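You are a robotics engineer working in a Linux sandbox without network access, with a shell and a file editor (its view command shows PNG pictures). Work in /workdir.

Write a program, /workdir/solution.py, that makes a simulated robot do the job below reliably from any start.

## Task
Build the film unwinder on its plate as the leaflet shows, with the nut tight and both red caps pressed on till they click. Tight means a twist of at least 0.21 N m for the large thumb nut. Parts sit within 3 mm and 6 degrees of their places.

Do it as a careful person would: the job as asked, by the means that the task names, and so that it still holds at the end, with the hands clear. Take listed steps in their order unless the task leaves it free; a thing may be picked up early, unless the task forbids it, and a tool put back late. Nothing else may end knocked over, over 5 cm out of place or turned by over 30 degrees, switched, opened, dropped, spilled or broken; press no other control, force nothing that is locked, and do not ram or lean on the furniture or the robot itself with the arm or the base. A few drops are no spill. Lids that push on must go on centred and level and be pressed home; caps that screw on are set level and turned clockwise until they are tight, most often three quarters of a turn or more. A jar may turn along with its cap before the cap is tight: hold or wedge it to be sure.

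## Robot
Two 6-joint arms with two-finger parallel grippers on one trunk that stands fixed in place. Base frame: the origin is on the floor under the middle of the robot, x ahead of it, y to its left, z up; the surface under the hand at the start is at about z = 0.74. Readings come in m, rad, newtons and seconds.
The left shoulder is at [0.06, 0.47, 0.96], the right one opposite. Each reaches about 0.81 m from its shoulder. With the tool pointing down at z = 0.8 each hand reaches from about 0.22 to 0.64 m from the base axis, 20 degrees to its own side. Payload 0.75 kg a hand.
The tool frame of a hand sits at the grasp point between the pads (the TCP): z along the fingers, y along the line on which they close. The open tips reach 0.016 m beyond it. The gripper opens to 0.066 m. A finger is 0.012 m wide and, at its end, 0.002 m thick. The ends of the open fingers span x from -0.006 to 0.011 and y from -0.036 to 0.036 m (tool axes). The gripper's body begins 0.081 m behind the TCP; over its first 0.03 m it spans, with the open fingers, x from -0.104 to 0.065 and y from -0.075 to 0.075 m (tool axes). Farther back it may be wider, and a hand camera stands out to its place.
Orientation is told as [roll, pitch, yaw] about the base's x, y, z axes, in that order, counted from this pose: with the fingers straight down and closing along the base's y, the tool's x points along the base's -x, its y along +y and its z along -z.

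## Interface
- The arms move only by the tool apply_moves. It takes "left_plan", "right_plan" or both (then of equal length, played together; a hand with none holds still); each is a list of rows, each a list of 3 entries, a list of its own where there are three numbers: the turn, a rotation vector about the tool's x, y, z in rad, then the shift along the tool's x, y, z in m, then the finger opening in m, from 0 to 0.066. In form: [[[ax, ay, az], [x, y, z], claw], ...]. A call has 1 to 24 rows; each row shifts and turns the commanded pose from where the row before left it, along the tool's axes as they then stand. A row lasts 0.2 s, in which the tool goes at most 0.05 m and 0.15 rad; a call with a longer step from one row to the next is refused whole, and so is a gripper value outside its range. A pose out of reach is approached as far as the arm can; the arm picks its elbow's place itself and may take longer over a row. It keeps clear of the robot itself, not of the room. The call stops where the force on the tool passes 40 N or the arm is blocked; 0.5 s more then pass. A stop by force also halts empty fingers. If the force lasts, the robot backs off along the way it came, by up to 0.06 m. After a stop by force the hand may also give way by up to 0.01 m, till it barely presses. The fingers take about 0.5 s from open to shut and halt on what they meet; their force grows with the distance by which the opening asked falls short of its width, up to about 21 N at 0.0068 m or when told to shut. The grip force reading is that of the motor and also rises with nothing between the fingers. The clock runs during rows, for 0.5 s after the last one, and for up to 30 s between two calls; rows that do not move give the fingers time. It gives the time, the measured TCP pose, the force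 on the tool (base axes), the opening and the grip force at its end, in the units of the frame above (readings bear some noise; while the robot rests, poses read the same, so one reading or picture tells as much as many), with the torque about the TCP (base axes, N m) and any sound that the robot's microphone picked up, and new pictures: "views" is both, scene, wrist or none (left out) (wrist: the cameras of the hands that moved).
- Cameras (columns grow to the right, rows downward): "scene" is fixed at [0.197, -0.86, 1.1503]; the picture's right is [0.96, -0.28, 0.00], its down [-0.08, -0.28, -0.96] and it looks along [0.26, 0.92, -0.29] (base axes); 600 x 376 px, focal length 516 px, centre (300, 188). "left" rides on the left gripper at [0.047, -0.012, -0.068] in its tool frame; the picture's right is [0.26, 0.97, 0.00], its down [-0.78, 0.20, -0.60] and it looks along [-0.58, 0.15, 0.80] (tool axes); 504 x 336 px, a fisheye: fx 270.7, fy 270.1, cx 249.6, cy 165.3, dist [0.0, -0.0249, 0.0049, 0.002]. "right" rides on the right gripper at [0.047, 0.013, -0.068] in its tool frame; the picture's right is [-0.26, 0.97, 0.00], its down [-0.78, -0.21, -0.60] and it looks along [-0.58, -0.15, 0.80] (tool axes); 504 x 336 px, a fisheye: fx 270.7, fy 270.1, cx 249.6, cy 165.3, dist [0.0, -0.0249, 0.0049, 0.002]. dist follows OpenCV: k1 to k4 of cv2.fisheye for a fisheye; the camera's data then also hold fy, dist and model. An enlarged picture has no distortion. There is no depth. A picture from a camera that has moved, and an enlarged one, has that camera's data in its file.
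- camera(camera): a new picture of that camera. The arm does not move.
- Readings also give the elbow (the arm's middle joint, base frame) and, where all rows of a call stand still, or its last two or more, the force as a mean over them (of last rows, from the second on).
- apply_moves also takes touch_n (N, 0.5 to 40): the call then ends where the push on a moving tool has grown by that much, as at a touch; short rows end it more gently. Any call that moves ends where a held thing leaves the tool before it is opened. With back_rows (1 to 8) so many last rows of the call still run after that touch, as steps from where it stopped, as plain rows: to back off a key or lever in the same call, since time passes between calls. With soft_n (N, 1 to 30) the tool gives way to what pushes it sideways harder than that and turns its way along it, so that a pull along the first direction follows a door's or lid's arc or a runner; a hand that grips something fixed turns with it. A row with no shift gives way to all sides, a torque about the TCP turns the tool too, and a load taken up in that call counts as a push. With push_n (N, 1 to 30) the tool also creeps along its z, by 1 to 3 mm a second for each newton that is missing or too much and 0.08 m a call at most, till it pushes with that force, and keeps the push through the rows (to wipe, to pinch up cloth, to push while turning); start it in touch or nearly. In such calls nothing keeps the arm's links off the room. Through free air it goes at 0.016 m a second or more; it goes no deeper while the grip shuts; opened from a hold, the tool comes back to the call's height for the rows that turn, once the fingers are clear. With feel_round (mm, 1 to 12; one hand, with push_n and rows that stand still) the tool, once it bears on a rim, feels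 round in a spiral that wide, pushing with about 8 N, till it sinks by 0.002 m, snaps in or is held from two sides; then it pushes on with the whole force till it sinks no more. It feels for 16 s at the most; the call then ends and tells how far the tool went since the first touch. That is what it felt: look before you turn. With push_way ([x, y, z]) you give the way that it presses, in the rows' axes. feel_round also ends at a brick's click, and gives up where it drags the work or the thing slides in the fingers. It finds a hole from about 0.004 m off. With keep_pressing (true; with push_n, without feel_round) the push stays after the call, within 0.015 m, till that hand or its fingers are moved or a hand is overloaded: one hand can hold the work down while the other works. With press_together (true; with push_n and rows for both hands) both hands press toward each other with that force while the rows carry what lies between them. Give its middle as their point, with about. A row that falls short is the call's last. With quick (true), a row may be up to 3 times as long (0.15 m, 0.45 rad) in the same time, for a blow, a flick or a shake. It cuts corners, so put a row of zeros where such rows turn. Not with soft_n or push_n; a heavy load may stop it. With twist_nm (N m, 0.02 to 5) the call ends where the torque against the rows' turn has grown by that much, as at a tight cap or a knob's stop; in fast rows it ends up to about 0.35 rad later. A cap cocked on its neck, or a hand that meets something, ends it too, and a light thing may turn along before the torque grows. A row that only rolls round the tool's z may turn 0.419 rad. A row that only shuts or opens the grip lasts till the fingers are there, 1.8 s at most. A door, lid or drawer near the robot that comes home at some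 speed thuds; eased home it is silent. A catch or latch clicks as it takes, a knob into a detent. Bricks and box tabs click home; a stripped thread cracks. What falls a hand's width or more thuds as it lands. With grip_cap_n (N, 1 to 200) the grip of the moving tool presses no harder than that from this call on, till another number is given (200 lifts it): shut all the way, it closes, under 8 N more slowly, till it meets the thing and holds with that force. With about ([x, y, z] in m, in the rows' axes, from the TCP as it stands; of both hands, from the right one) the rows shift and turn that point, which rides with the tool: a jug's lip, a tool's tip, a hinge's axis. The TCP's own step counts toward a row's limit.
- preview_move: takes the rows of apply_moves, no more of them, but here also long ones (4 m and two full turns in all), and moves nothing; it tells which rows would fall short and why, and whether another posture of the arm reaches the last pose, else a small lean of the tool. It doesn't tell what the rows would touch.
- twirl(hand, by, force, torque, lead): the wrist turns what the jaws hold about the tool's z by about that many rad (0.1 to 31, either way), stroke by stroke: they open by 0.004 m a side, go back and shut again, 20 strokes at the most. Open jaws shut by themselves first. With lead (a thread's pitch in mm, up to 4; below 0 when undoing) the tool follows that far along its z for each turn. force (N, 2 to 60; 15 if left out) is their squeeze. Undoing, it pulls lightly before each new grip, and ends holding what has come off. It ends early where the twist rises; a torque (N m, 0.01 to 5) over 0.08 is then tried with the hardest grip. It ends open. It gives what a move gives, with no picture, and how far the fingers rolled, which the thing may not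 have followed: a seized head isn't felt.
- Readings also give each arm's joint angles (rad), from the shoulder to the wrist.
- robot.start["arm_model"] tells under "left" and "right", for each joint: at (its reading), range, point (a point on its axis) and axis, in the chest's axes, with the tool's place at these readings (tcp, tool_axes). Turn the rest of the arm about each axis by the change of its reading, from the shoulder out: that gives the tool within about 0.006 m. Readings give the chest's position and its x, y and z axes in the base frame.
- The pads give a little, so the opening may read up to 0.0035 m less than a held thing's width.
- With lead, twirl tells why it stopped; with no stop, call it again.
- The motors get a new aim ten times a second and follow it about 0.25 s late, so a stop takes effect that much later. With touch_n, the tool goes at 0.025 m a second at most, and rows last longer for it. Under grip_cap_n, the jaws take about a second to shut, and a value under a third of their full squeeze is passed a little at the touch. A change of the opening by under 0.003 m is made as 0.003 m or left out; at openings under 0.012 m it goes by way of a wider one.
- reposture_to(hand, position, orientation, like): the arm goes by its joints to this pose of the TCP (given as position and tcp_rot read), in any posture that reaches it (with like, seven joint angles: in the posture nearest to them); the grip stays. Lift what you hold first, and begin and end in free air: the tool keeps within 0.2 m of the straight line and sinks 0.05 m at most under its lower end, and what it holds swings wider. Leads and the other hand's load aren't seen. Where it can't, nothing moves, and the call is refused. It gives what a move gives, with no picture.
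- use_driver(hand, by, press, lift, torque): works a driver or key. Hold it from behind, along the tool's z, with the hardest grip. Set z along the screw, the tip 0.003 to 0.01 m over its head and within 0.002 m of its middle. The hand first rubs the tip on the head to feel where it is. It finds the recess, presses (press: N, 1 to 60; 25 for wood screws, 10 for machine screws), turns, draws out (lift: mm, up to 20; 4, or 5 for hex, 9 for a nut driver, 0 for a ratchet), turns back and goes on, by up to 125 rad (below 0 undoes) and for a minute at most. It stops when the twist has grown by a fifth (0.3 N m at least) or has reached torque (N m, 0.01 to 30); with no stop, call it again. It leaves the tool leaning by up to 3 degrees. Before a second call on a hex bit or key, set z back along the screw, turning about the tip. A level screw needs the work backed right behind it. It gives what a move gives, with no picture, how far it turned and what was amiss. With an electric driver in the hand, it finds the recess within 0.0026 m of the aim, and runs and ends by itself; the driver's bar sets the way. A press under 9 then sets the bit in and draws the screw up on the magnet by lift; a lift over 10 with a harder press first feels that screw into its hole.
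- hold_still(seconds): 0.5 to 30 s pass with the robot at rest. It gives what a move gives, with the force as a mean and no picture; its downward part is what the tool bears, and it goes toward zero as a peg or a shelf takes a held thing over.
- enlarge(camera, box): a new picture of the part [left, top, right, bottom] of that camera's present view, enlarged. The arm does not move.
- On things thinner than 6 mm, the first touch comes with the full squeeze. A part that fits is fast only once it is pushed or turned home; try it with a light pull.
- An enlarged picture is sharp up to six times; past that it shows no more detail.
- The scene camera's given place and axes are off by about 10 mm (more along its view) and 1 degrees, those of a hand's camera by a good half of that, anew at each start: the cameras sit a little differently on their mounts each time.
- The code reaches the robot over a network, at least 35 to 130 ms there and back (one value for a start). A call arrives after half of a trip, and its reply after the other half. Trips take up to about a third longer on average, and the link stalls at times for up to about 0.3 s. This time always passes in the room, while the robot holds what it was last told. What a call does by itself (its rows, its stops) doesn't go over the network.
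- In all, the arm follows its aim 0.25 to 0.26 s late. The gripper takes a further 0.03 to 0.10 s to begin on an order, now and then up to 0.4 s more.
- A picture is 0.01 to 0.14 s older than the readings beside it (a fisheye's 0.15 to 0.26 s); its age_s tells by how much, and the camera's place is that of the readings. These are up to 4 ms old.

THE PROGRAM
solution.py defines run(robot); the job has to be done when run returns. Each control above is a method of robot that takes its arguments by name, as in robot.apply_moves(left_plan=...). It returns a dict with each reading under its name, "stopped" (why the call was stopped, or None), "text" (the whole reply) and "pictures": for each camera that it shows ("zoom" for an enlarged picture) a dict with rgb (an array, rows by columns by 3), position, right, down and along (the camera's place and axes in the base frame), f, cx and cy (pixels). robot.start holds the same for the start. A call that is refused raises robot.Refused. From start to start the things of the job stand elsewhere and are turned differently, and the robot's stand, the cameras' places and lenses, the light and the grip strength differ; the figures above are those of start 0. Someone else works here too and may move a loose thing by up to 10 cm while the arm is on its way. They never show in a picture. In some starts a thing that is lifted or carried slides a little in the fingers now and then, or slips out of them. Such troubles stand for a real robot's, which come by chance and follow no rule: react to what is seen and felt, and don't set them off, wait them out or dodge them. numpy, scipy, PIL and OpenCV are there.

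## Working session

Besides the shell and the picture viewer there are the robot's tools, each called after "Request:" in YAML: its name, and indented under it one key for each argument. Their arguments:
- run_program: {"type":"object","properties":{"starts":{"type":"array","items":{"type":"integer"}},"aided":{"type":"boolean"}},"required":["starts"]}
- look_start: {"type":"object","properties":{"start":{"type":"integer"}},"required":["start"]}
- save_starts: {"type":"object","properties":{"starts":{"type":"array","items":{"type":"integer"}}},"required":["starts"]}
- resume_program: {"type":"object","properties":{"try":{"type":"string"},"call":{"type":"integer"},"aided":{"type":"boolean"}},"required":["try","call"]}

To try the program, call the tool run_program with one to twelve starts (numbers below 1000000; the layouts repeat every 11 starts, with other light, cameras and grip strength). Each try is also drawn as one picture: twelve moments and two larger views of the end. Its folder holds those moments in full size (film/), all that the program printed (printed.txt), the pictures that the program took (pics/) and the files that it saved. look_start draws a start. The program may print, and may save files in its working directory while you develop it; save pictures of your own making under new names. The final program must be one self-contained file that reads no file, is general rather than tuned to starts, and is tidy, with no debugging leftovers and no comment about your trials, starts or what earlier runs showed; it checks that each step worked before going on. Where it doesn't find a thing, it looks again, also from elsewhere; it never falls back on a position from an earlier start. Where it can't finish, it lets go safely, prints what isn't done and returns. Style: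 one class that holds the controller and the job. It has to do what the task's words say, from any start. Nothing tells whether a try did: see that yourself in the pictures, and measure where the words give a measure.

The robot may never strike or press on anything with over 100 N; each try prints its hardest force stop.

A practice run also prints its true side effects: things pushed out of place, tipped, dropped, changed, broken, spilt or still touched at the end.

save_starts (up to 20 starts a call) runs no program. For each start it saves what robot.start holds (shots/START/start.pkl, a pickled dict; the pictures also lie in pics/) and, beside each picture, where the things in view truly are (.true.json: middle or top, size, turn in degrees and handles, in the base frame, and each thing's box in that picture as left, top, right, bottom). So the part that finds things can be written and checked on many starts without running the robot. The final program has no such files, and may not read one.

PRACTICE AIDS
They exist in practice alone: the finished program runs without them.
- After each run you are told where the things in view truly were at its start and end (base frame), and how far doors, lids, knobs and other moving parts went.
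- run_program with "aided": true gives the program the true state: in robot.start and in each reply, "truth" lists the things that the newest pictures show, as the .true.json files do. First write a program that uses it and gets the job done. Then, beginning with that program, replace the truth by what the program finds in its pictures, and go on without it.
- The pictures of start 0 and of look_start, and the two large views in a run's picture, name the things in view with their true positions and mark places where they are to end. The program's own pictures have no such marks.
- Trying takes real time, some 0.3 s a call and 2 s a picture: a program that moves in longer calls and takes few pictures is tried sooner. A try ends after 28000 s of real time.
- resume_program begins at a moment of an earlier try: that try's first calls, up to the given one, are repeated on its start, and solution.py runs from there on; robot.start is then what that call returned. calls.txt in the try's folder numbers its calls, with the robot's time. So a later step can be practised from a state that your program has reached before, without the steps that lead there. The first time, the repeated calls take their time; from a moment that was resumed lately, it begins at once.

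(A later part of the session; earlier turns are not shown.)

```bash
cd /workdir && cat src/d_maps.py; ls runs/056_start96003 | head -30
```

```text
# ------------------------------------------------------------------------------------------ finding things

def bench_map(view, area, height, cell):
    """The picture laid flat on a level plane: colours, and where the picture shows that plane at all."""
    xs, ys = np.arange(area[0], area[1], cell), np.arange(area[2], area[3], cell)
    points = np.dstack([*np.meshgrid(xs, ys, indexing="ij"), np.full((len(xs), len(ys)), height)])
    pixels = project(view, points)
    seen = (pixels > 1).all(axis=2) & (pixels < np.array(view.image.shape[1::-1]) - 1).all(axis=2)
    seen[seen] = ~behind_fingers(view, points[seen], 3 * MM)
    for part in view.covers:
        seen[seen] = ~behind_placed_part(view, part.kind, part.frame, points[seen], 4 * MM)
    return sample(view.image, np.clip(pixels, -9, 9999)), seen


def bare_bench(view, colours):
    """Which colours are the bench's own, rather than its dim reflection in something dark."""
    return tinted(colours, BENCH) & (colours[..., 1] > 0.47 * view.exposure)


def mean_under(kernel, mask, seen):
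    """Mean of a mask under a kernel at every cell, and the share of the kernel that is seen there."""
    kernel = np.float32(kernel) / kernel.sum()
    share = cv2.filter2D(np.float32(seen), -1, kernel, borderType=cv2.BORDER_CONSTANT)
    total = cv2.filter2D(np.float32(mask * seen), -1, kernel, borderType=cv2.BORDER_CONSTANT)
    return total / np.maximum(share, 1e-3), share


def find_plate(view, area, cell=4 * MM):
    """Best place for a grey rectangle of the plate's size on the blue bench: score and frame."""
    colours, seen = bench_map(view, area, TABLE + PLATE_THICKNESS, cell)
    grey = (np.abs(blueness(colours)) < 0.22) & (brightness(colours) > 60)
    bench = blueness(colours) > 0.3
    xs, ys = np.meshgrid(*[np.arange(-35, 36) * cell] * 2, indexing="ij")
    best = (0.0, None)
    for heading in np.radians(np.arange(-90, 90, 5)):
        beyond = np.maximum(np.abs(xs * np.cos(heading) + ys * np.sin(heading)) - PLATE_HALF[0],
                            np.abs(ys * np.cos(heading) - xs * np.sin(heading)) - PLATE_HALF[1])
        inner, share = mean_under(beyond < 0, grey, seen)
        outer, _ = mean_under((beyond > 0) & (beyond < 20 * MM), bench, seen)
        score = inner * outer * np.minimum(share / 0.8, 1)
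        i, j = np.unravel_index(score.argmax(), score.shape)
        if score[i, j] > best[0]:
            best = (score[i, j], pose((area[0] + i * cell, area[2] + j * cell, TABLE + PLATE_THICKNESS),
                                      rotation(heading * UP)))
    return best


def find_black_mark(view, plate):
    """The plate's frame turned so that the posts lie at its -y end, and which of them has the black mark."""
    choices = []
    for frame in (plate, plate @ pose(axes=rotation(np.pi * UP))):
        for side, at in enumerate(POSTS_AT):
            ring = carried(frame, arc_edge((*at, 0), 0.65 * MARK_RADIUS, 24, None)[0])
            shown = ring[~behind_fingers(view, ring, 4 * MM)]
            if len(shown) > 12:
                choices.append((np.median(brightness(sample(view.image, project(view, shown)[None]))), frame, side))
    choices.sort(key=lambda choice: choice[0])
    if len(choices) < 3 or choices[0][0] > 0.65 * choices[1][0]:
        return None, None
    return choices[0][1:]


def outline_scores(kind, eye, own, bare, seen):
    """How well a part that stands at each cell of a map explains the colours in and around its outline."""
    reach = int((kind.radius + 2 * kind.height + 8 * MM) / CELL)
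    steps = np.arange(-reach, reach + 1) * CELL
    cells = np.dstack([*np.meshgrid(steps, steps, indexing="ij"), np.zeros((len(steps),) * 2)])
    inside = behind_part(kind, eye, cells, -1 * MM, kind.bore)
    around = behind_part(kind, eye, cells, 7 * MM) & ~behind_part(kind, eye, cells, 2 * MM)
    inner, share = mean_under(inside, own, seen)
    outer, ring = mean_under(around, np.where(bare, 1, np.where(own, 0, 0.4)), seen)
    return inner * outer ** 2 * np.minimum(np.minimum(share, ring) / 0.5, 1)


def find_parts(views, kind, area):
    """Frames in which the views show a part standing on the bench, with their scores, best first."""
    least, pad = 0.4 * (kind.radius ** 2 - kind.bore ** 2) / CELL ** 2, int((kind.radius + kind.height) / CELL) + 8
    sharp = broad = weights = 0
    for view in views:
        colours, seen = bench_map(view, area, TABLE, CELL)
        scores, own, bare = np.zeros(seen.shape, np.float32), tinted(colours, kind.tints), bare_bench(view, colours)
        _, _, blobs, middles = cv2.connectedComponentsWithStats(np.uint8(own & seen))
        for (left, top, wide, high, size), (j, i) in zip(blobs[1:], middles[1:]):
            if size > least:
                window = np.s_[max(top - pad, 0):top + high + pad, max(left - pad, 0):left + wide + pad]
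                eye = view.camera[:3, 3] - (area[0] + i * CELL, area[2] + j * CELL, TABLE)
                scores[window] = np.maximum(scores[window],
                                            outline_scores(kind, eye, own[window], bare[window], seen[window]))
        weight = np.clip(2 * cv2.blur(np.float32(seen), (pad, pad)) - 1, 0, 1) ** 2
        sharp, weights = sharp + weight * scores, weights + weight
        broad = broad + weight * cv2.dilate(scores, np.ones((7, 7)))
    scores = broad / np.maximum(weights, 0.3)
    merit = scores + 0.5 * sharp / np.maximum(weights, 0.3)
    peaks = np.argwhere((merit >= cv2.dilate(merit, np.ones((15, 15)))) & (scores > 0.25))
    found = [(scores[i, j], pose((area[0] + i * CELL, area[2] + j * CELL, TABLE))) for i, j in peaks]
    return sorted(found, key=lambda each: -each[0])


def centroid(polygon):
    moments = cv2.moments(polygon)
    return np.float32([moments["m10"], moments["m01"]]) / max(moments["m00"], 1e-9)


def fit_lying(view, kind, guess):
    """Matches the outline of a part that lies on its side to the patch of its colour that is nearest to a guess.

    Gives the share by which they overlap, and a frame on the bench under the part, with x towards its foot.
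    """
    aim = project(view, guess[:3, 3] + kind.height / 2 * UP).tolist()
    own = np.uint8(tinted(view.image, kind.tints, True))
    patches, _ = cv2.findContours(own, cv2.RETR_EXTERNAL, cv2.CHAIN_APPROX_SIMPLE)
    if not patches:
        return 0.0, guess
    patch = max((np.float32(cv2.convexHull(each)) for each in patches),
                key=lambda hull: cv2.pointPolygonTest(hull, aim, True) + np.sqrt(cv2.contourArea(hull)) / 4)
    ray = view.camera[:3, :3] @ np.r_[centroid(patch) + 0.5 - view.centre, view.focal]
    middle = view.camera[:3, 3] + ray * (TABLE + kind.height / 2 - view.camera[2, 3]) / ray[2]
    rims = np.vstack([arc_edge((0, 0, level), radius, 24, None)[0] for radius, *ends in kind.solid for level in ends])
    on_side = pose((kind.solid[:, 2].max() / 2, 0, 0), rotation([0, -np.pi / 2, 0]))

    def overlap(heading):
        outline = cv2.convexHull(np.float32(project(view, carried(turned_to(middle, heading) @ on_side, rims))))
        shared, _ = cv2.intersectConvexConvex(outline + centroid(patch) - centroid(outline), patch)
        return shared / (cv2.contourArea(outline) + cv2.contourArea(patch) - shared)

    heading = max(np.arange(-np.pi, np.pi, 0.05), key=overlap)
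    return overlap(heading), turned_to(np.r_[middle[:2], TABLE], heading)


def find_stance(view, stances, guess, hidden):
    """The kind, among its stances, and the frame of a part near a guess; upright if the picture leaves it open."""
    x, y = guess[:2, 3]
    found = [frame for _, frame in find_parts([view], stances[UPRIGHT], (x - 0.06, x + 0.06, y - 0.06, y + 0.06))]
    guess = min(found, key=partial(apart, guess), default=guess)
    fit, kind = max(((fit_part(view, kind, guess, STANDING_SPREAD, span, hidden), kind)
                     for kind in stances if kind.stance != LYING for span in (5 * MM, 0)),
                    key=lambda each: each[0].share)
    if fit.share > 0.65:
        return kind, pose(fit.frame[:3, 3])
    overlap, frame = fit_lying(view, stances[LYING], guess)
    return (stances[LYING], frame) if overlap > 0.75 else (stances[UPRIGHT], guess)

at107.pkl
at160.pkl
at212.pkl
at267.pkl
at315.pkl
at338.pkl
at371.pkl
at420.pkl
at48.pkl
at586.pkl
at610.pkl
at643.pkl
at647.pkl
at680.pkl
at728.pkl
at74.pkl
at744.pkl
at758.pkl
at769.pkl
at782.pkl
calls.txt
film
film.png
log.txt
pics
printed.txt
solution.py
views.pkl
```

```bash
cd /workdir && sed -n 930,1030p runs/056_start96003/log.txt | cut -c1-230
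```

```text
[674-680 t=813] examine  ('white roller', 'stance', 1, array([ 433.6, -295.9,  740. ]), '-1.14')
[647-680 t=813] search  
ADVANCE 680 white roller
[680-680 t=813] plan_righting  ('white roller', 'right', [0.07, 0.0, 5.64, -1.2, 2.4, 0.33, -0.02, 0.74])
      g 681 r to [ 431.  -289.2  870. ] miss [ 2.6 -8.8 -2.3 -6.4  2.  -1.5] lead [-23.5   7.6   7.2   4.2 -11.7 -17.7] q3 1.76 F [-7.  -4.2  0.5] edges [-34.8   6.8]
[681-681 t=820] measure  
      g 682 r to [ 433.9 -296.8  808.4] miss [ 3.  -6.6 -2.3 -5.2 -1.7  1.6] lead [-18.9  11.6  17.2  -7.6 -23.3 -19. ] q3 1.83 F [1.2 0.6 3.4] edges [-34.8   8.5]
      c 683 ask [ 2.5 -5.3 -6.7] got [ 1.8 -4.3 -6. ] at [ -98.6 -142.2   40.6] F [1.6 2.3 3.3] lead [-22.3  13.3  16.7  -6.3 -24.4 -22. ] w 38.0
      c 684 ask [ 1.  -1.9 -1.9] got [ 0.9 -2.  -3.2] at [ -97.7 -144.2   37.4] F [1.2 0.8 3.2] lead [-22.2  10.9  15.   -5.8 -20.  -18.8] w 38.0
[682-684 t=823] settle True [ 0.3 -0.3 -1.1  0.1  0.1 -4.6]
[684-684 t=823] measure  
      c 685 ask [ 0.3 -0.3 -6.1] got [ 0.1 -0.9 -5.8] at [ -97.6 -145.1   31.6] F [1.9 0.7 2.6] lead [-21.2  14.8   8.9  -4.8 -13.1 -19.9] w 38.0
      c 686 ask [ 0.2  0.4 -1.5] got [-1.5 -0.8 -3.8] at [ -99.  -145.9   27.8] F [-6.9 -2.8  1.9] lead [-20.8  10.8   6.7  -5.2 -14.7 -22.2] w 38.0
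[684-688 t=826] settle True [ 1.2  0.5  0.6 -1.8 -1.4 -1.7]
      c 689 ask [ 0.7  0.3 -6. ] got [ 1.3  0.6 -5. ] at [ -97.3 -144.5   22.7] F [-5.8 -1.7  3. ] lead [-20.2  11.2   9.8  -7.8 -28.  -15.7] w 38.0
      c 690 ask [-0. -0. -6.] got [ 0.5  0.5 -4.9] at [ -96.8 -144.    17.8] F [-2.4 -1.6  2.5] lead [-15.1  14.1   9.5 -10.9 -26.4 -12.7] w 38.0
      c 691 ask [-0.3 -0.3 -6. ] got [ 1.2  0.8 -5.6] at [ -95.6 -143.3   12.2] F [-1.1 -1.   3.7] lead [-14.   14.9   9.8 -14.8 -19.   -9.3] w 38.0
      c 692 ask [-1.  -0.8 -6. ] got [-1.5 -1.  -5.9] at [ -97.1 -144.2    6.3] F [-2.8 -1.6  2.9] lead [-16.   14.2  11.1 -10.1 -23.7 -16.4] w 38.0
      c 693 ask [-0.1 -0.2 -4.5] got [ 0.8  0.4 -3.8] at [ -96.3 -143.8    2.5] F [ 0.  -0.3  3.5] lead [-16.4  15.4  11.9  -9.3 -21.1 -16.7] w 38.0
      c 694 ask [-0.6 -0.5 -2.6] got [-0.2  0.1 -3.2] at [ -96.5 -143.7   -0.7] F [-1.8  0.1  2.9] lead [-20.2  14.   11.8  -8.4 -16.2 -13.7] w 38.0
      c 695 ask [-0.5 -0.5 -1.5] got [-0.7 -0.7 -1.2] at [ -97.1 -144.4   -1.9] F [-0.5  0.3  2.8] lead [-20.3  14.5  12.2 -11.6 -18.4 -16.2] w 38.0
      c 696 ask [-0.2 -0.1 -1.5] got [-0.7 -0.7 -2.1] at [ -97.8 -145.1   -4. ] F [-1.7 -0.9  3.3] lead [-19.5  13.6  11.  -11.9 -18.7 -16. ] w 38.0
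[688-696 t=833] lower True [ 0.5  0.6  1.3  0.8 -1.9  1.6]
[696-696 t=833] settle True [ 0.5  0.6  1.3  0.8 -1.9  1.6]
[696-697 t=834] grip  width 21.1 force 26.7
      g 698 r to [ 433.8 -297.4  851.6] miss [ -0.2  -4.3  -4.3  -1.2   9.9 -10.6] lead [-14.7 -27.5   6.7  -2.  -10.1 -15.1] q3 1.79 F [-0.1 -0.9 -6.1] edges [-32.2  13.9]
      g 700 r to [328.9 -19.  851.6] miss [   -2.6    -3.3     6.    -92.7    78.  -1812.7] lead [ -1.2 -17.8  44.7   0.4 -27.4  -7.2] q3 1.17 F [ -6.5 -11.    0.1] edges [-32.2   2.8]
      g 701 r to [328.9 -19.  782.6] miss [   -0.5    -4.     -0.8   -96.4    84.6 -1803.2] lead [ -5.6 -11.8  54.    8.4 -38.6  -5.8] q3 1.23 F [2.  1.5 2.9] edges [-32.2  -2.3]
      c 702 ask [ 0.2 -6.8 -5.6] got [-1.3 -6.1 -6.6] at [-201.8  136.3    9.2] F [2.9 5.3 1. ] lead [ -5.5 -31.5  53.4   5.1 -36.5  -3.9] w 21.1
      c 703 ask [ 1.2 -1.9  0. ] got [-3.4 -3.1 -7.5] at [-205.2  133.2    1.6] F [ 5.3  9.2 -3.2] lead [ -7.4 -40.7  42.4  10.6 -24.5  -6.8] w 21.1
      c 704 ask [3.9 0.6 4.1] got [-0.3  0.5  0.2] at [-205.5  133.6    1.8] F [ 3.5  6.1 -3.7] lead [ -6.9 -50.7  46.3   9.3 -32.3  -6.7] w 21.1
      c 705 ask [4.2 0.2 0. ] got [ 1.1  1.4 -0.8] at [-204.4  135.1    1. ] F [ 6.6  9.3 -5.1] lead [ -6.6 -52.9  46.4   8.9 -33.1  -8.6] w 21.1
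      c 706 ask [ 3.3 -0.9  4.6] got [0.3 2.2 5.7] at [-204.1  137.3    6.7] F [ 6.6 10.4 -4.1] lead [ -0.8 -51.   45.2  -4.2 -28.5  -4.5] w 21.1
      c 707 ask [ 3.1 -2.7  0. ] got [ 0.4 -0.4 -0. ] at [-203.6  136.9    6.7] F [ 7.8  9.9 -3.8] lead [ -0.1 -54.4  50.7  -6.1 -32.4  -3.7] w 21.1
      c 708 ask [ 2.7 -2.4  0. ] got [ 0.4 -0.2  0.5] at [-203.2  136.7    7.2] F [ 2.7  5.5 -5.9] lead [ -2.1 -53.5  41.9   0.7 -23.3  -7.5] w 21.1
      c 709 ask [ 2.4 -2.2  0. ] got [-2.2 -3.1 -3.7] at [-205.4  133.7    3.5] F [ -5.9 -10.2   2.1] lead [ -2.5  -8.9  34.5   1.7 -21.4  -3.9] w 21.1
      c 710 ask [4.1 0.2 0. ] got [ 2.   1.5 -0.7] at [-203.4  135.2    2.8] F [ -6.3 -10.    1.5] lead [ -6.9  -8.8  31.   10.1 -15.1  -6.3] w 21.1
      c 711 ask [ 2.6 -1.   0. ] got [-0.4  0.6  0.6] at [-203.8  135.8    3.4] F [-6.9 -9.3  1.6] lead [ -6.3 -12.   38.7   9.4 -25.6  -6.5] w 21.1
      c 712 ask [ 2.9 -1.5  0. ] got [-0.5 -0.5 -2.4] at [-204.3  135.3    0.9] F [ 6.2  8.9 -3.6] lead [ -4.5 -45.6  46.4   4.6 -29.8  -6.3] w 21.0
      c 713 ask [ 3.2 -1.1  4.7] got [-0.6  0.1  0.7] at [-204.9  135.4    1.6] F [ 7.1 10.1 -5.8] lead [ -1.3 -54.6  48.2   1.4 -28.8  -7.8] w 21.0
      c 714 ask [ 3.7 -1.1  4.1] got [0.6 0.4 4.3] at [-204.3  135.8    5.9] F [ 8.  11.4 -5. ] lead [ -2.1 -53.9  46.7   2.9 -28.   -7. ] w 21.0
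      c 715 ask [ 3.2 -1.5  0. ] got [ 0.3 -0.9  0.1] at [-204.  135.    6.] F [ 6.9 10.7 -3.7] lead [ -5.7 -51.8  42.8   7.4 -26.4  -5.4] w 21.0
[701-715 t=858] settle False [    3.8    -1.      0.8  -138.4    94.4 -1754. ]
      c 716 ask [ 2.3 -0.6 -4. ] got [-0.  -0.  -3.1] at [-204.   134.9    2.9] F [-5.8 -8.9  2.9] lead [  0.6  -8.2  35.6   0.4 -32.2  -2.1] w 21.0
      c 717 ask [ 2.3 -0.6 -4. ] got [-0.   2.5 -3.6] at [-204.   137.4   -0.7] F [-2.1 -3.6  3. ] lead [ -2.4  -9.   38.1   3.1 -28.6  -6.7] w 21.0
      c 718 ask [ 2.3 -2.1 -4. ] got [ 0.7  0.8 -1.9] at [-203.3  138.2   -2.6] F [1.3 0.  3.1] lead [ -2.8  -5.2  37.6   1.8 -23.7  -9.6] w 21.0
      c 719 ask [ 1.8 -2.6 -4. ] got [-1.1 -1.6 -3.3] at [-204.3  136.7   -5.9] F [-4.  -5.4  3.6] lead [ -1.2  -4.6  37.9  -4.5 -28.4  -3. ] w 21.0
      c 720 ask [ 2.5 -1.6 -4. ] got [-0.   0.3 -0.4] at [-204.3  137.    -6.3] F [-4.  -5.4  6.4] lead [ -2.8   3.8  34.3  -3.1 -28.7  -7. ] w 21.0
      c 721 ask [ 2.5 -1.8 -4. ] got [ 0.   1.5 -1.7] at [-204.3  138.5   -8.1] F [-7.1 -9.8  9.6] lead [ -6.    4.   42.3  -0.6 -35.1  -8.2] w 20.8
[715-722 t=864] lower False [    4.1    -4.6   -15.1  -124.4    98.2 -1767. ]
[722-723 t=865] let_go  
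      g 724 r to [325.1 -20.9 788.1] miss [ -1.4  -3.8  -2.8  -3.8  -4.1 -11.8] lead [ -3.5 -57.9  40.5  -1.6 -25.6  -2.5] q3 1.26 F [-0.4 -0.3 -5.4] edges [-52.5  -6.5]
[698-724 t=866] put_down  
      g 725 r to [326.5 -17.1 870. ] miss [ -3.4  -5.1  -4.7  -8.    8.2 -21.1] lead [ -4.1 -63.8  50.9   1.1 -28.3  -6.3] q3 1.16 F [ 1.4  0.4 -5.2] edges [-56.5  -6.5]
   !! 726 apply_moves {'right hand out of reach, approached as far as the arm can': 'row 12 (row 12: joint 6 at its end (1 is at the shoulder); short by 0.006 m and 0.07 rad)'} None
>>> 726 Mishap: the right arm stopped: out of reach.
      g 727 r to [383.3 -59.2 890. ] miss [  0.3   0.1  -7.6 -20.4  12.7 -15. ] lead [  0.7 -35.8 -16.   -3.1   7.5  -3.2] q3 0.96 F [-0.6  0.4 -3.3] edges [-56.5  -6.5]
[726-728 t=872] recover  
ADVANCE 728 white roller
[728-728 t=872] plan_righting  ('white roller', 'left', [0.07, 0.0, 4.76, -0.0, -2.25, 0.39, 0.06, 0.74])
      g 729 r to [382.8 -59.7 930. ] miss [  0.6   0.8   0.6 -22.1  12.  -39.6] lead [  0.5 -49.7 -14.8   3.7   6.4   1.7] q3 0.90 F [ 0.1  0.7 -5. ] edges [-56.5  -6.5]
      g 731 r to [ 270. -350. 1000.] miss [  2.4   1.2  -7.4 -12.1  24.    1.1] lead [ -3.6 -23.9   0.6   5.3  -3.1  -6.7] q3 2.15 F [5.6 5.1 3.3] edges [-56.5  -6.5]
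      g 732 l to [318.7 -15.4 870. ] miss [-2.3  0.1 -5.9  8.5 15.2  0.2] lead [  8.6  16.6 -15.2  -3.8  10.   10.8] q3 1.01 F [-5.8 11.8 -1.6] edges [-34.    8.3]
[732-732 t=886] measure  
      g 733 l to [326.9 -15.4 808.5] miss [-1.3  1.4 -3.  -0.9  3.4 -7.6] lead [ -0.8   5.3  18.4  -0.3 -12.2  -0.3] q3 1.03 F [ 0.6 -1.4  3.5] edges [-34.    7.2]
      c 734 ask [-1.1  1.1 -7.2] got [-0.8  1.6 -8.1] at [-201.5  138.8   39.4] F [ 0.6 -1.7  4.1] lead [ 0.3  8.8  8.2  4.  -0.8 -4.9] w 38.0
[733-734 t=888] settle True [-0.6 -0.2 -3.   3.3  2.5 -2.7]
[734-734 t=888] measure  
      c 735 ask [-0.5 -0.2 -7.6] got [-2.1  1.1 -8.8] at [-203.6  139.9   30.6] F [-3.1  6.7  3.1] lead [ 4.4  8.3  5.2  0.3 -4.3 -1.5] w 38.0
[734-737 t=890] settle True [-0.6 -0.1 -1.7  0.4  3.4  3.8]
      c 738 ask [-0.3 -0.1 -6. ] got [-0.3 -0.7 -4.4] at [-201.8  137.9   25.8] F [-3.7  7.   3. ] lead [ 3.7  9.3  6.7  2.2 -8.7  3.9] w 38.0
      c 739 ask [-0.2  0.4 -6. ] got [-0.   0.  -6.6] at [-201.9  138.    19.2] F [-3.5  6.7  2.6] lead [ 4.2  8.2  6.7  1.2 -5.8  0.2] w 38.0
      c 740 ask [-0.2  0.3 -6. ] got [ 0.1 -0.4 -4.5] at [-201.7  137.6   14.7] F [-1.3  3.   3. ] lead [ 4.1  9.8  8.8  1.4 -6.9  1.4] w 38.0
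      c 741 ask [-0.2  0.6 -6. ] got [ 0.5 -1.3 -2.5] at [-201.3  136.3   12.2] F [-2.1  4.8  6.4] lead [ 3.9 14.1 12.7 -3.2 -7.8  0.9] w 38.0
      c 742 ask [-0.5  1.3 -6. ] got [ 1.7 -0.6 -0.6] at [-199.6  135.7   11.6] F [-0.4  3.8  9.2] lead [ 4.3 21.9 15.9  1.2 -7.3 -1.1] w 38.0
[737-743 t=895] lower False [ -0.8   1.7 -14.2   3.    6.   -1.4]
>>> 743 Mishap: the hand met something at the white roller.
      g 744 l to [327.6 -17.1 890. ] miss [  1.1  -0.3   3.  -11.2  -4.    6.8] lead [  0.7 -43.3   9.9   6.7  -4.2  -1.8] q3 0.93 F [ 1.9 -0.6 -5.5] edges [-37.3  10.6]
[743-744 t=897] recover  
ADVANCE 744 white roller
[744-744 t=897] plan_righting  ('white roller', 'right', [-0.3, 0.0, 5.76, -0.0, 2.4, 0.33, -0.02, 0.74])
      g 745 l to [326.5 -16.8 930. ] miss [ 0.5 -0.5  3.8 -1.8 -2.4 -0.4] lead [  0.8 -37.5  -2.3   5.5   5.5  -2.8] q3 0.83 F [ 0.8 -1.7 -4.5] edges [-37.3  10.6]
      g 746 l to [ 270.  350. 1000.] miss [ 1.5  0.2 -5.8 26.7 19.2 -5.1] lead [ 4.  -8.4  1.8 -8.6 10.5  2.5] q3 2.13 F [ 6.2 -4.5  1.8] edges [-37.3  10.6]
      g 747 r to [364.9 -15.4 870. ] miss [ 0.   2.2  0.4 -1.3  3.3 -3.3] lead [  2.3   9.4 -44.7   7.8  20.7   7.3] q3 0.67 F [ -9.5 -13.    0.4] edges [-56.5  -1. ]
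[747-747 t=906] measure  
      g 748 r to [331.3 -15.4 808.2] miss [ 3.9 -0.6  3.6 10.7 -7.8  7.1] lead [ -3.5  -8.6   2.5   5.4  -2.1 -11.1] q3 0.95 F [ 0.9 -0.1  2.1] edges [-56.5  -1. ]
      c 749 ask [ 3.2 -0.3 -1.9] got [ 2.6 -1.7 -3.8] at [-205.1  137.3   37.4] F [-3.6 -4.1  2.9] lead [ -7.  -13.2   3.6   0.7  -6.9  -7.2] w 37.8
[748-749 t=909] settle True [ 1.4  1.3 -0.6  7.4 -7.3 -1.7]
[749-749 t=909] measure  
      c 750 ask [ 1.1  1.  -5.7] got [ 3.6  0.9 -3.6] at [-201.5  138.2   33.8] F [1.  1.2 3.6] lead [-2.8 -7.8  1.1 -0.3 -2.4 -1.4] w 37.8
      c 751 ask [-1.7  0.3 -2.8] got [-0.6  0.1 -3.2] at [-202.1  138.3   30.7] F [1.4 0.9 3. ] lead [ 4.1 -9.1  2.2 -1.7 -1.3  7.9] w 37.8
[749-752 t=911] settle True [ 0.6  0.7 -0.8 -1.2 -6.9 -2.4]
      c 753 ask [ 0.4  0.4 -6. ] got [-0.5  0.2 -4.2] at [-204.8  138.1   25.5] F [-1.8 -3.   2.6] lead [ 1.1 -6.9 -0.8  1.  -6.  -2.4] w 37.8
      c 754 ask [ 0.7  0.3 -6. ] got [ 0.3  0.6 -6.9] at [-204.5  138.7   18.5] F [0.6 2.6 3.2] lead [ 0.9 -9.8  1.4  0.3 -6.5 -0.8] w 37.8
      c 755 ask [ 0.5 -0.1 -6. ] got [ 1.1 -1.2 -4.7] at [-203.4  137.5   13.8] F [ -8.  -10.6   2.9] lead [ -1.9  -7.8  -6.2   1.8 -11.8  -2.1] w 38.0
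      c 756 ask [-0.1  0.7 -6. ] got [ 1.8  1.7 -0.7] at [-201.6  139.2   13.1] F [1.7 0.6 9. ] lead [ -0.6   1.1  -3.9   7.2 -14.3  -3.2] w 38.5
[752-757 t=915] lower False [ -2.2  -0.5 -15.2  -5.5   3.3   6.4]
>>> 757 Mishap: the hand met something at the white roller.
      g 758 r to [333.4 -15.  890. ] miss [ 1.2  1.9 -0.7  1.4 -0.3  3.8] lead [  0.6 -44.5 -23.6   3.4   9.8   1.6] q3 0.86 F [ 0.5  0.7 -4.7] edges [-56.5  -7.8]
[757-758 t=917] recover  
ADVANCE 758 white roller
```

```bash
cd /workdir && grep -n "ADVANCE\|>>>\|examine\|plan_righting\|Mishap\|stand_up" runs/056_start96001/log.txt | cut -c1-200 | tail -50;  grep -n "ADVANCE\|>>>\|examine\|plan_righting\|Mishap\|stand_up" runs/056_start96007/log.txt | cut -c1-200 | tail -70
```

```text
442:ADVANCE 322 clamp disc
443:ADVANCE 322 thumb nut
469:>>> 342 DROP thumb nut [ 599.  -223.1]
470:>>> 343 Mishap: the thumb nut is not held.
474:ADVANCE 345 thumb nut
504:[372-378 t=385] examine  ('thumb nut', 'stance', 0, array([ 619.6, -219. ,  741.3]), '0.00')
506:ADVANCE 378 thumb nut
565:ADVANCE 430 thumb nut
845:ADVANCE 638 white roller
880:>>> 667 DROP white roller [434.2  -1.8]
882:>>> 668 Mishap: the white roller is not held.
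885:ADVANCE 669 white roller
955:[696-702 t=830] examine  ('white roller', 'stance', 1, array([428.2, -10.4, 740. ]), '-2.24')
957:ADVANCE 702 white roller
958:[702-702 t=830] plan_righting  ('white roller', 'right', [0.37, 0.0, 6.73, 0.9, -0.75, 0.35, -0.22, 0.74])
1055:[766-771 t=907] examine  ('white roller', 'stance', 0, array([ 349.1, -217.3,  739.6]), '0.00')
1056:ADVANCE 771 white roller
1119:ADVANCE 825 white roller
1120:ADVANCE 825 black roller
1172:>>> 873 DROP black roller [ 599.  -136.4]
1173:>>> 874 Mishap: the black roller is not held.
1176:ADVANCE 875 black roller
1246:[902-908 t=1043] examine  ('black roller', 'stance', 1, array([ 587.3, -105.8,  740. ]), '1.91')
1248:ADVANCE 908 black roller
1249:>>> 908 Mishap: the black roller lies out of reach.
1251:ADVANCE 908 black roller
1321:[935-941 t=1083] examine  ('black roller', 'stance', 0, array([ 578., -498.,  740.]), '0.00')
1323:ADVANCE 941 black roller
1330:>>> 944 Mishap: the black roller is not where it was seen.
1332:ADVANCE 944 black roller
1402:[971-977 t=1124] examine  ('black roller', 'stance', 0, array([176., 294., 740.]), '0.00')
1404:ADVANCE 977 black roller
1409:>>> 980 Mishap: the black roller is not where it was seen.
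1412:ADVANCE 981 black roller
1484:[1010-1016 t=1172] examine  ('black roller', 'stance', 0, array([200., 388., 740.]), '0.00')
1486:ADVANCE 1016 black roller
1491:>>> 1019 Mishap: the black roller is not where it was seen.
1494:ADVANCE 1020 black roller
1566:[1049-1055 t=1218] examine  ('black roller', 'stance', 0, array([472., -58., 740.]), '0.00')
1568:ADVANCE 1055 black roller
1573:>>> 1058 Mishap: the black roller is not where it was seen.
1575:ADVANCE 1058 black roller
1645:[1085-1091 t=1259] examine  ('black roller', 'stance', 1, array([ 587.1, -105.3,  740. ]), '-1.19')
1647:ADVANCE 1091 black roller
1648:>>> 1091 Mishap: the black roller lies out of reach.
1650:ADVANCE 1091 black roller
1720:[1118-1124 t=1299] examine  ('black roller', 'stance', 0, array([184., 344., 740.]), '0.00')
1722:ADVANCE 1124 black roller
1727:>>> 1127 Mishap: the black roller is not where it was seen.
1728:>>> 1127 Giving up: the black roller is not where it was seen. Not fitted: black roller, red cap, red cap.
34:ADVANCE 48 brake washer
59:>>> 67 DROP brake washer [ 646.6 -150.1]
60:>>> 68 Mishap: the brake washer is not held.
64:ADVANCE 70 brake washer
146:[97-103 t=124] examine  ('brake washer', 'stance', 0, array([ 642.1, -175. ,  741.4]), '0.00')
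148:ADVANCE 103 brake washer
158:>>> 110 Mishap: the brake washer is not where it was seen.
161:ADVANCE 111 brake washer
243:[138-144 t=170] examine  ('brake washer', 'stance', 0, array([ 675.4, -106. ,  741.8]), '0.00')
245:ADVANCE 144 brake washer
309:ADVANCE 198 brake washer
310:ADVANCE 198 roll hub
389:ADVANCE 249 roll hub
390:ADVANCE 249 film roll
456:ADVANCE 308 film roll
457:ADVANCE 308 clamp disc
528:ADVANCE 362 clamp disc
529:ADVANCE 362 thumb nut
554:>>> 381 DROP thumb nut [470.3   9.9]
555:>>> 382 Mishap: the thumb nut is not held.
559:ADVANCE 384 thumb nut
589:[411-417 t=420] examine  ('thumb nut', 'stance', 1, array([554.4, 271. , 740. ]), '2.51')
591:ADVANCE 417 thumb nut
592:[417-417 t=420] plan_righting  ('thumb nut', 'left', [0.3, 0.0, 5.2, -0.6, 0.45, 0.39, 0.08, 0.74])
671:[474-479 t=488] examine  ('thumb nut', 'stance', 0, array([391.7,  76.5, 741.1]), '0.00')
672:ADVANCE 479 thumb nut
732:ADVANCE 530 thumb nut
1103:ADVANCE 768 white roller
1128:>>> 792 DROP white roller [ 280.1 -210.2]
1129:>>> 793 Mishap: the white roller is not held.
1133:ADVANCE 795 white roller
1204:[823-829 t=969] examine  ('white roller', 'stance', 0, array([ 294.3, -224.3,  742. ]), '0.00')
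1206:ADVANCE 829 white roller
1287:ADVANCE 885 white roller
1288:ADVANCE 885 black roller
1315:>>> 906 DROP black roller [ 510.3 -251.2]
1316:>>> 907 Mishap: the black roller is not held.
1320:ADVANCE 909 black roller
1390:[936-942 t=1082] examine  ('black roller', 'stance', 0, array([ 527.1, -243.9,  740.9]), '0.00')
1392:ADVANCE 942 black roller
1474:ADVANCE 1000 black roller
1475:ADVANCE 1000 red cap
1501:>>> 1020 DROP red cap [324.9 -95. ]
1503:>>> 1021 Mishap: the red cap is not held.
1507:ADVANCE 1023 red cap
1543:[1050-1056 t=1198] examine  ('red cap', 'stance', 0, array([334.1, -88.6, 741.5]), '0.00')
1545:ADVANCE 1056 red cap
1600:ADVANCE 1105 red cap
1601:ADVANCE 1105 red cap
1625:>>> 1123 DROP red cap [426.6  72.8]
1626:>>> 1124 Mishap: the red cap is not held.
1630:ADVANCE 1126 red cap
1666:[1153-1159 t=1301] examine  ('red cap', 'stance', 0, array([432.7,  76.9, 740.2]), '0.00')
1668:ADVANCE 1159 red cap
1728:ADVANCE 1210 red cap
1729:>>> 1210 The film unwinder is built.
```

```bash
cd /workdir && cat src/b_geom.py; sed -n 80,140p dev/log.py; cat dev/plans.py; cat dev/bend.py
```

```text
# ---------------------------------------------------------------------------------------------- geometry

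def rotation(vector):
    return cv2.Rodrigues(np.asarray(vector, float))[0]


def rotation_vector(matrix):
    skew = np.array([matrix[2, 1] - matrix[1, 2], matrix[0, 2] - matrix[2, 0], matrix[1, 0] - matrix[0, 1]]) / 2
    sine = np.linalg.norm(skew)
    return skew * np.arctan2(sine, (np.trace(matrix) - 1) / 2) / sine if sine > 1e-12 else skew


def pose(position=(0, 0, 0), axes=np.eye(3)):
    result = np.eye(4)
    result[:3, :3], result[:3, 3] = axes, position
    return result


def inverse(frame):
    return pose(-frame[:3, :3].T @ frame[:3, 3], frame[:3, :3].T)


def carried(frame, points):
    """Points of a frame, in the frame that it is given in."""
    return np.asarray(points) @ frame[:3, :3].T + frame[:3, 3]


def nudged(frame, step):
    """The frame shifted by step[:3] and turned about its own origin by step[3:]."""
    return pose(frame[:3, 3] + step[:3], rotation(step[3:]) @ frame[:3, :3])


def gap(goal, frame):
    """The step that nudges the frame onto the goal."""
    return np.r_[goal[:3, 3] - frame[:3, 3], rotation_vector(goal[:3, :3] @ frame[:3, :3].T)]


def apart(frame, other):
    """The level distance between two frames."""
    return np.linalg.norm(frame[:2, 3] - other[:2, 3])


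def raised(frame, height):
    return pose(frame[:3, 3] + height * UP, frame[:3, :3])


def tool_axes(heading, lean):
    """Fingers that close level and lean from straight down towards the heading."""
    return rotation(heading * UP) @ rotation([0, -lean, 0]) @ DOWNWARD


def holding(point, axes, place):
    """The tool pose with these axes that brings a point of the tool to a place."""
    return pose(np.asarray(place) - axes @ point, axes)


def bearing(vector):
    return np.arctan2(vector[1], vector[0])


def unit(vectors):
    return vectors / np.maximum(np.linalg.norm(vectors, axis=-1, keepdims=True), 1e-12)


def slope(function, x, step=1e-6):
    """Value and Jacobian of a function."""
    value = function(x)
    return value, np.array([function(x + step * row) - value for row in np.eye(len(x))]).T / step


def forward(arm, angles):
    """Tool pose for joint angles, with the joints' axes and a point on each."""
    chain, axes, points = np.eye(4), np.empty((6, 3)), np.empty((6, 3))
    for i in range(6):
        axes[i], points[i] = chain[:3, :3] @ arm.axes[i], carried(chain, arm.points[i])
        turn = rotation(arm.axes[i] * (angles[i] - arm.rest[i]))
        chain = chain @ pose(arm.points[i] - turn @ arm.points[i], turn)
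    return chain @ arm.rest_tool, axes, points


def jacobian(axes, points, place):
    return np.r_[np.cross(axes, place - points).T, axes.T]


def solve_joints(model, goal, angles):
    """Joint angles, near the given ones, at which model(angles) puts the tool at the goal."""
    for _ in range(40):
        tool, axes, points = model(angles)
        miss = gap(goal, tool)
        if np.abs(miss).max() < 1e-6:
            break
        matrix = jacobian(axes, points, tool[:3, 3])
        step = np.linalg.solve(matrix.T @ matrix + 1e-6 * np.eye(6), matrix.T @ miss)
        angles = angles + step / max(1.0, np.abs(step).max() / 0.3)
    return angles


def deflected(arm, angles, calibration):
    """Like forward(), for the true arm: its joints are offset and sag under the hand's weight."""
    tool, axes, points = forward(arm, angles)
    levers = -np.cross(axes, carried(tool, (0, 0, -0.1)) - points)[:, 2]
    return forward(arm, angles + calibration[:6] + np.r_[0, calibration[6:11]] * levers)

def best_fit(self, view, part, guesses, spread, span):
    view.task = dict(kind=part.kind.name, guesses=guesses, spread=spread, span=span, others=[(p.kind.name, view.tool @ p.held if p is view.arm.load else p.frame) for p in self.parts if p is not part and p.frame is not None], seat=self.seat(part), held=part is view.arm.load)
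    return _best_fit(self, view, part, guesses, spread, span)
UnwinderBuilder.best_fit = best_fit
_advance = UnwinderBuilder.advance
def advance(self, part):
    if part.fitted: return True
    save(self, f'at{NCALL[0]}'); P('ADVANCE', NCALL[0], part.kind.name); return _advance(self, part)
UnwinderBuilder.advance = advance
def run(robot):
    try:
        if os.path.exists('/workdir/dev/resume.txt'):
            path = open('/workdir/dev/resume.txt').read().strip(); b = restore(robot, '/workdir/runs/' + path); NCALL[0] = int(path.split('at')[-1][:-4]); UnwinderBuilder.survey = lambda self: True; b.build()
        else: UnwinderBuilder(Counted(robot)).build()
    except Exception: P(traceback.format_exc()); raise
    finally: dump()
import sys, glob, time, re; sys.path.insert(0,'/workdir/dev')
from q import *
import lib
from multiprocessing import Pool
base = float(sys.argv[2]) if len(sys.argv) > 2 else None
def one(d):
    out = []
    seen = set()
    for f in sorted(glob.glob(d + '/at*.pkl'), key=lambda s: int(re.findall(r'at(\d+)', s)[0])):
        b = load(f.split('runs/')[1])
        part = next((p for p in b.parts if not p.fitted), None)
        if part is None or part.frame is None or b.on_post(part): continue
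        i = b.parts.index(part) if False else [id(p) for p in b.parts].index(id(part))
        if i in seen: continue
        seen.add(i); part.tries = []
        if base: b.clutter = np.where(b.clutter > TABLE + 0.05, np.maximum(b.clutter, TABLE + base), b.clutter).astype(np.float32)
        t = time.process_time()
        try:
            r = b.plan(part)
            if r.cost > 1.5: out.append('%s@%d,%d %s l%.2f h%.2f/%.2f c%.1f%s' % (part.kind.name.split()[-1], *(part.frame[:2, 3] * 1e3), r.way[0][0], r.way[1], r.taking, r.leaving, r.cost, '' if r.stop is None else ' RELAY %.0fs' % (time.process_time() - t)))
        except Mishap as m: out.append(str(m))
    return d.split('start')[1] + ': ' + ' | '.join(out)
if __name__ == '__main__':
    with Pool(4) as p:
        for s in p.map(one, sorted(glob.glob('/workdir/runs/' + sys.argv[1]))): print(s)
import sys; sys.path.insert(0,'/workdir/dev')
from q import *
np.set_printoptions(precision=2, suppress=True, linewidth=200)
b = load('053_start96005/at670.pkl'); arm = b.arms['left']; part = b.parts[-1]; part.post = b.parts[-2].post; b.parts[-2].frame = None
part.tries = []; plan = b.plan(part); print(plan)
grip = grip_pose(CAP, plan.way[1], 0)
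rows = [(b.costs(part, place)[plan.way], place) for place in b.free_places(part)]
row, place = min(rows, key=lambda each: each[0].min()); print(place, HEADINGS[row.argmin()], row.min())
for t in (plan.taking, -1.2, 0.0):
  for to, l in ((b.seat(part) if plan.stop is None else plan.stop, plan.leaving), (place, HEADINGS[row.argmin()])):
    a = turned_to(np.r_[part.frame[:2, 3], CARRY_HEIGHT], t) @ grip
    z = turned_to(np.r_[to[:2], CARRY_HEIGHT], l) @ grip
    b.follow = lambda arm, path, *k: print(t, to, l, 'least q5 %.2f' % min(p[4] for p in path), 'max step %.2f' % np.abs(np.diff(path, axis=0)).max()) if SHOW else setattr(arm, 'angles', path[-1])
    SHOW = False; b.glide(arm, [a]); SHOW = True; b.glide(arm, [z])
```

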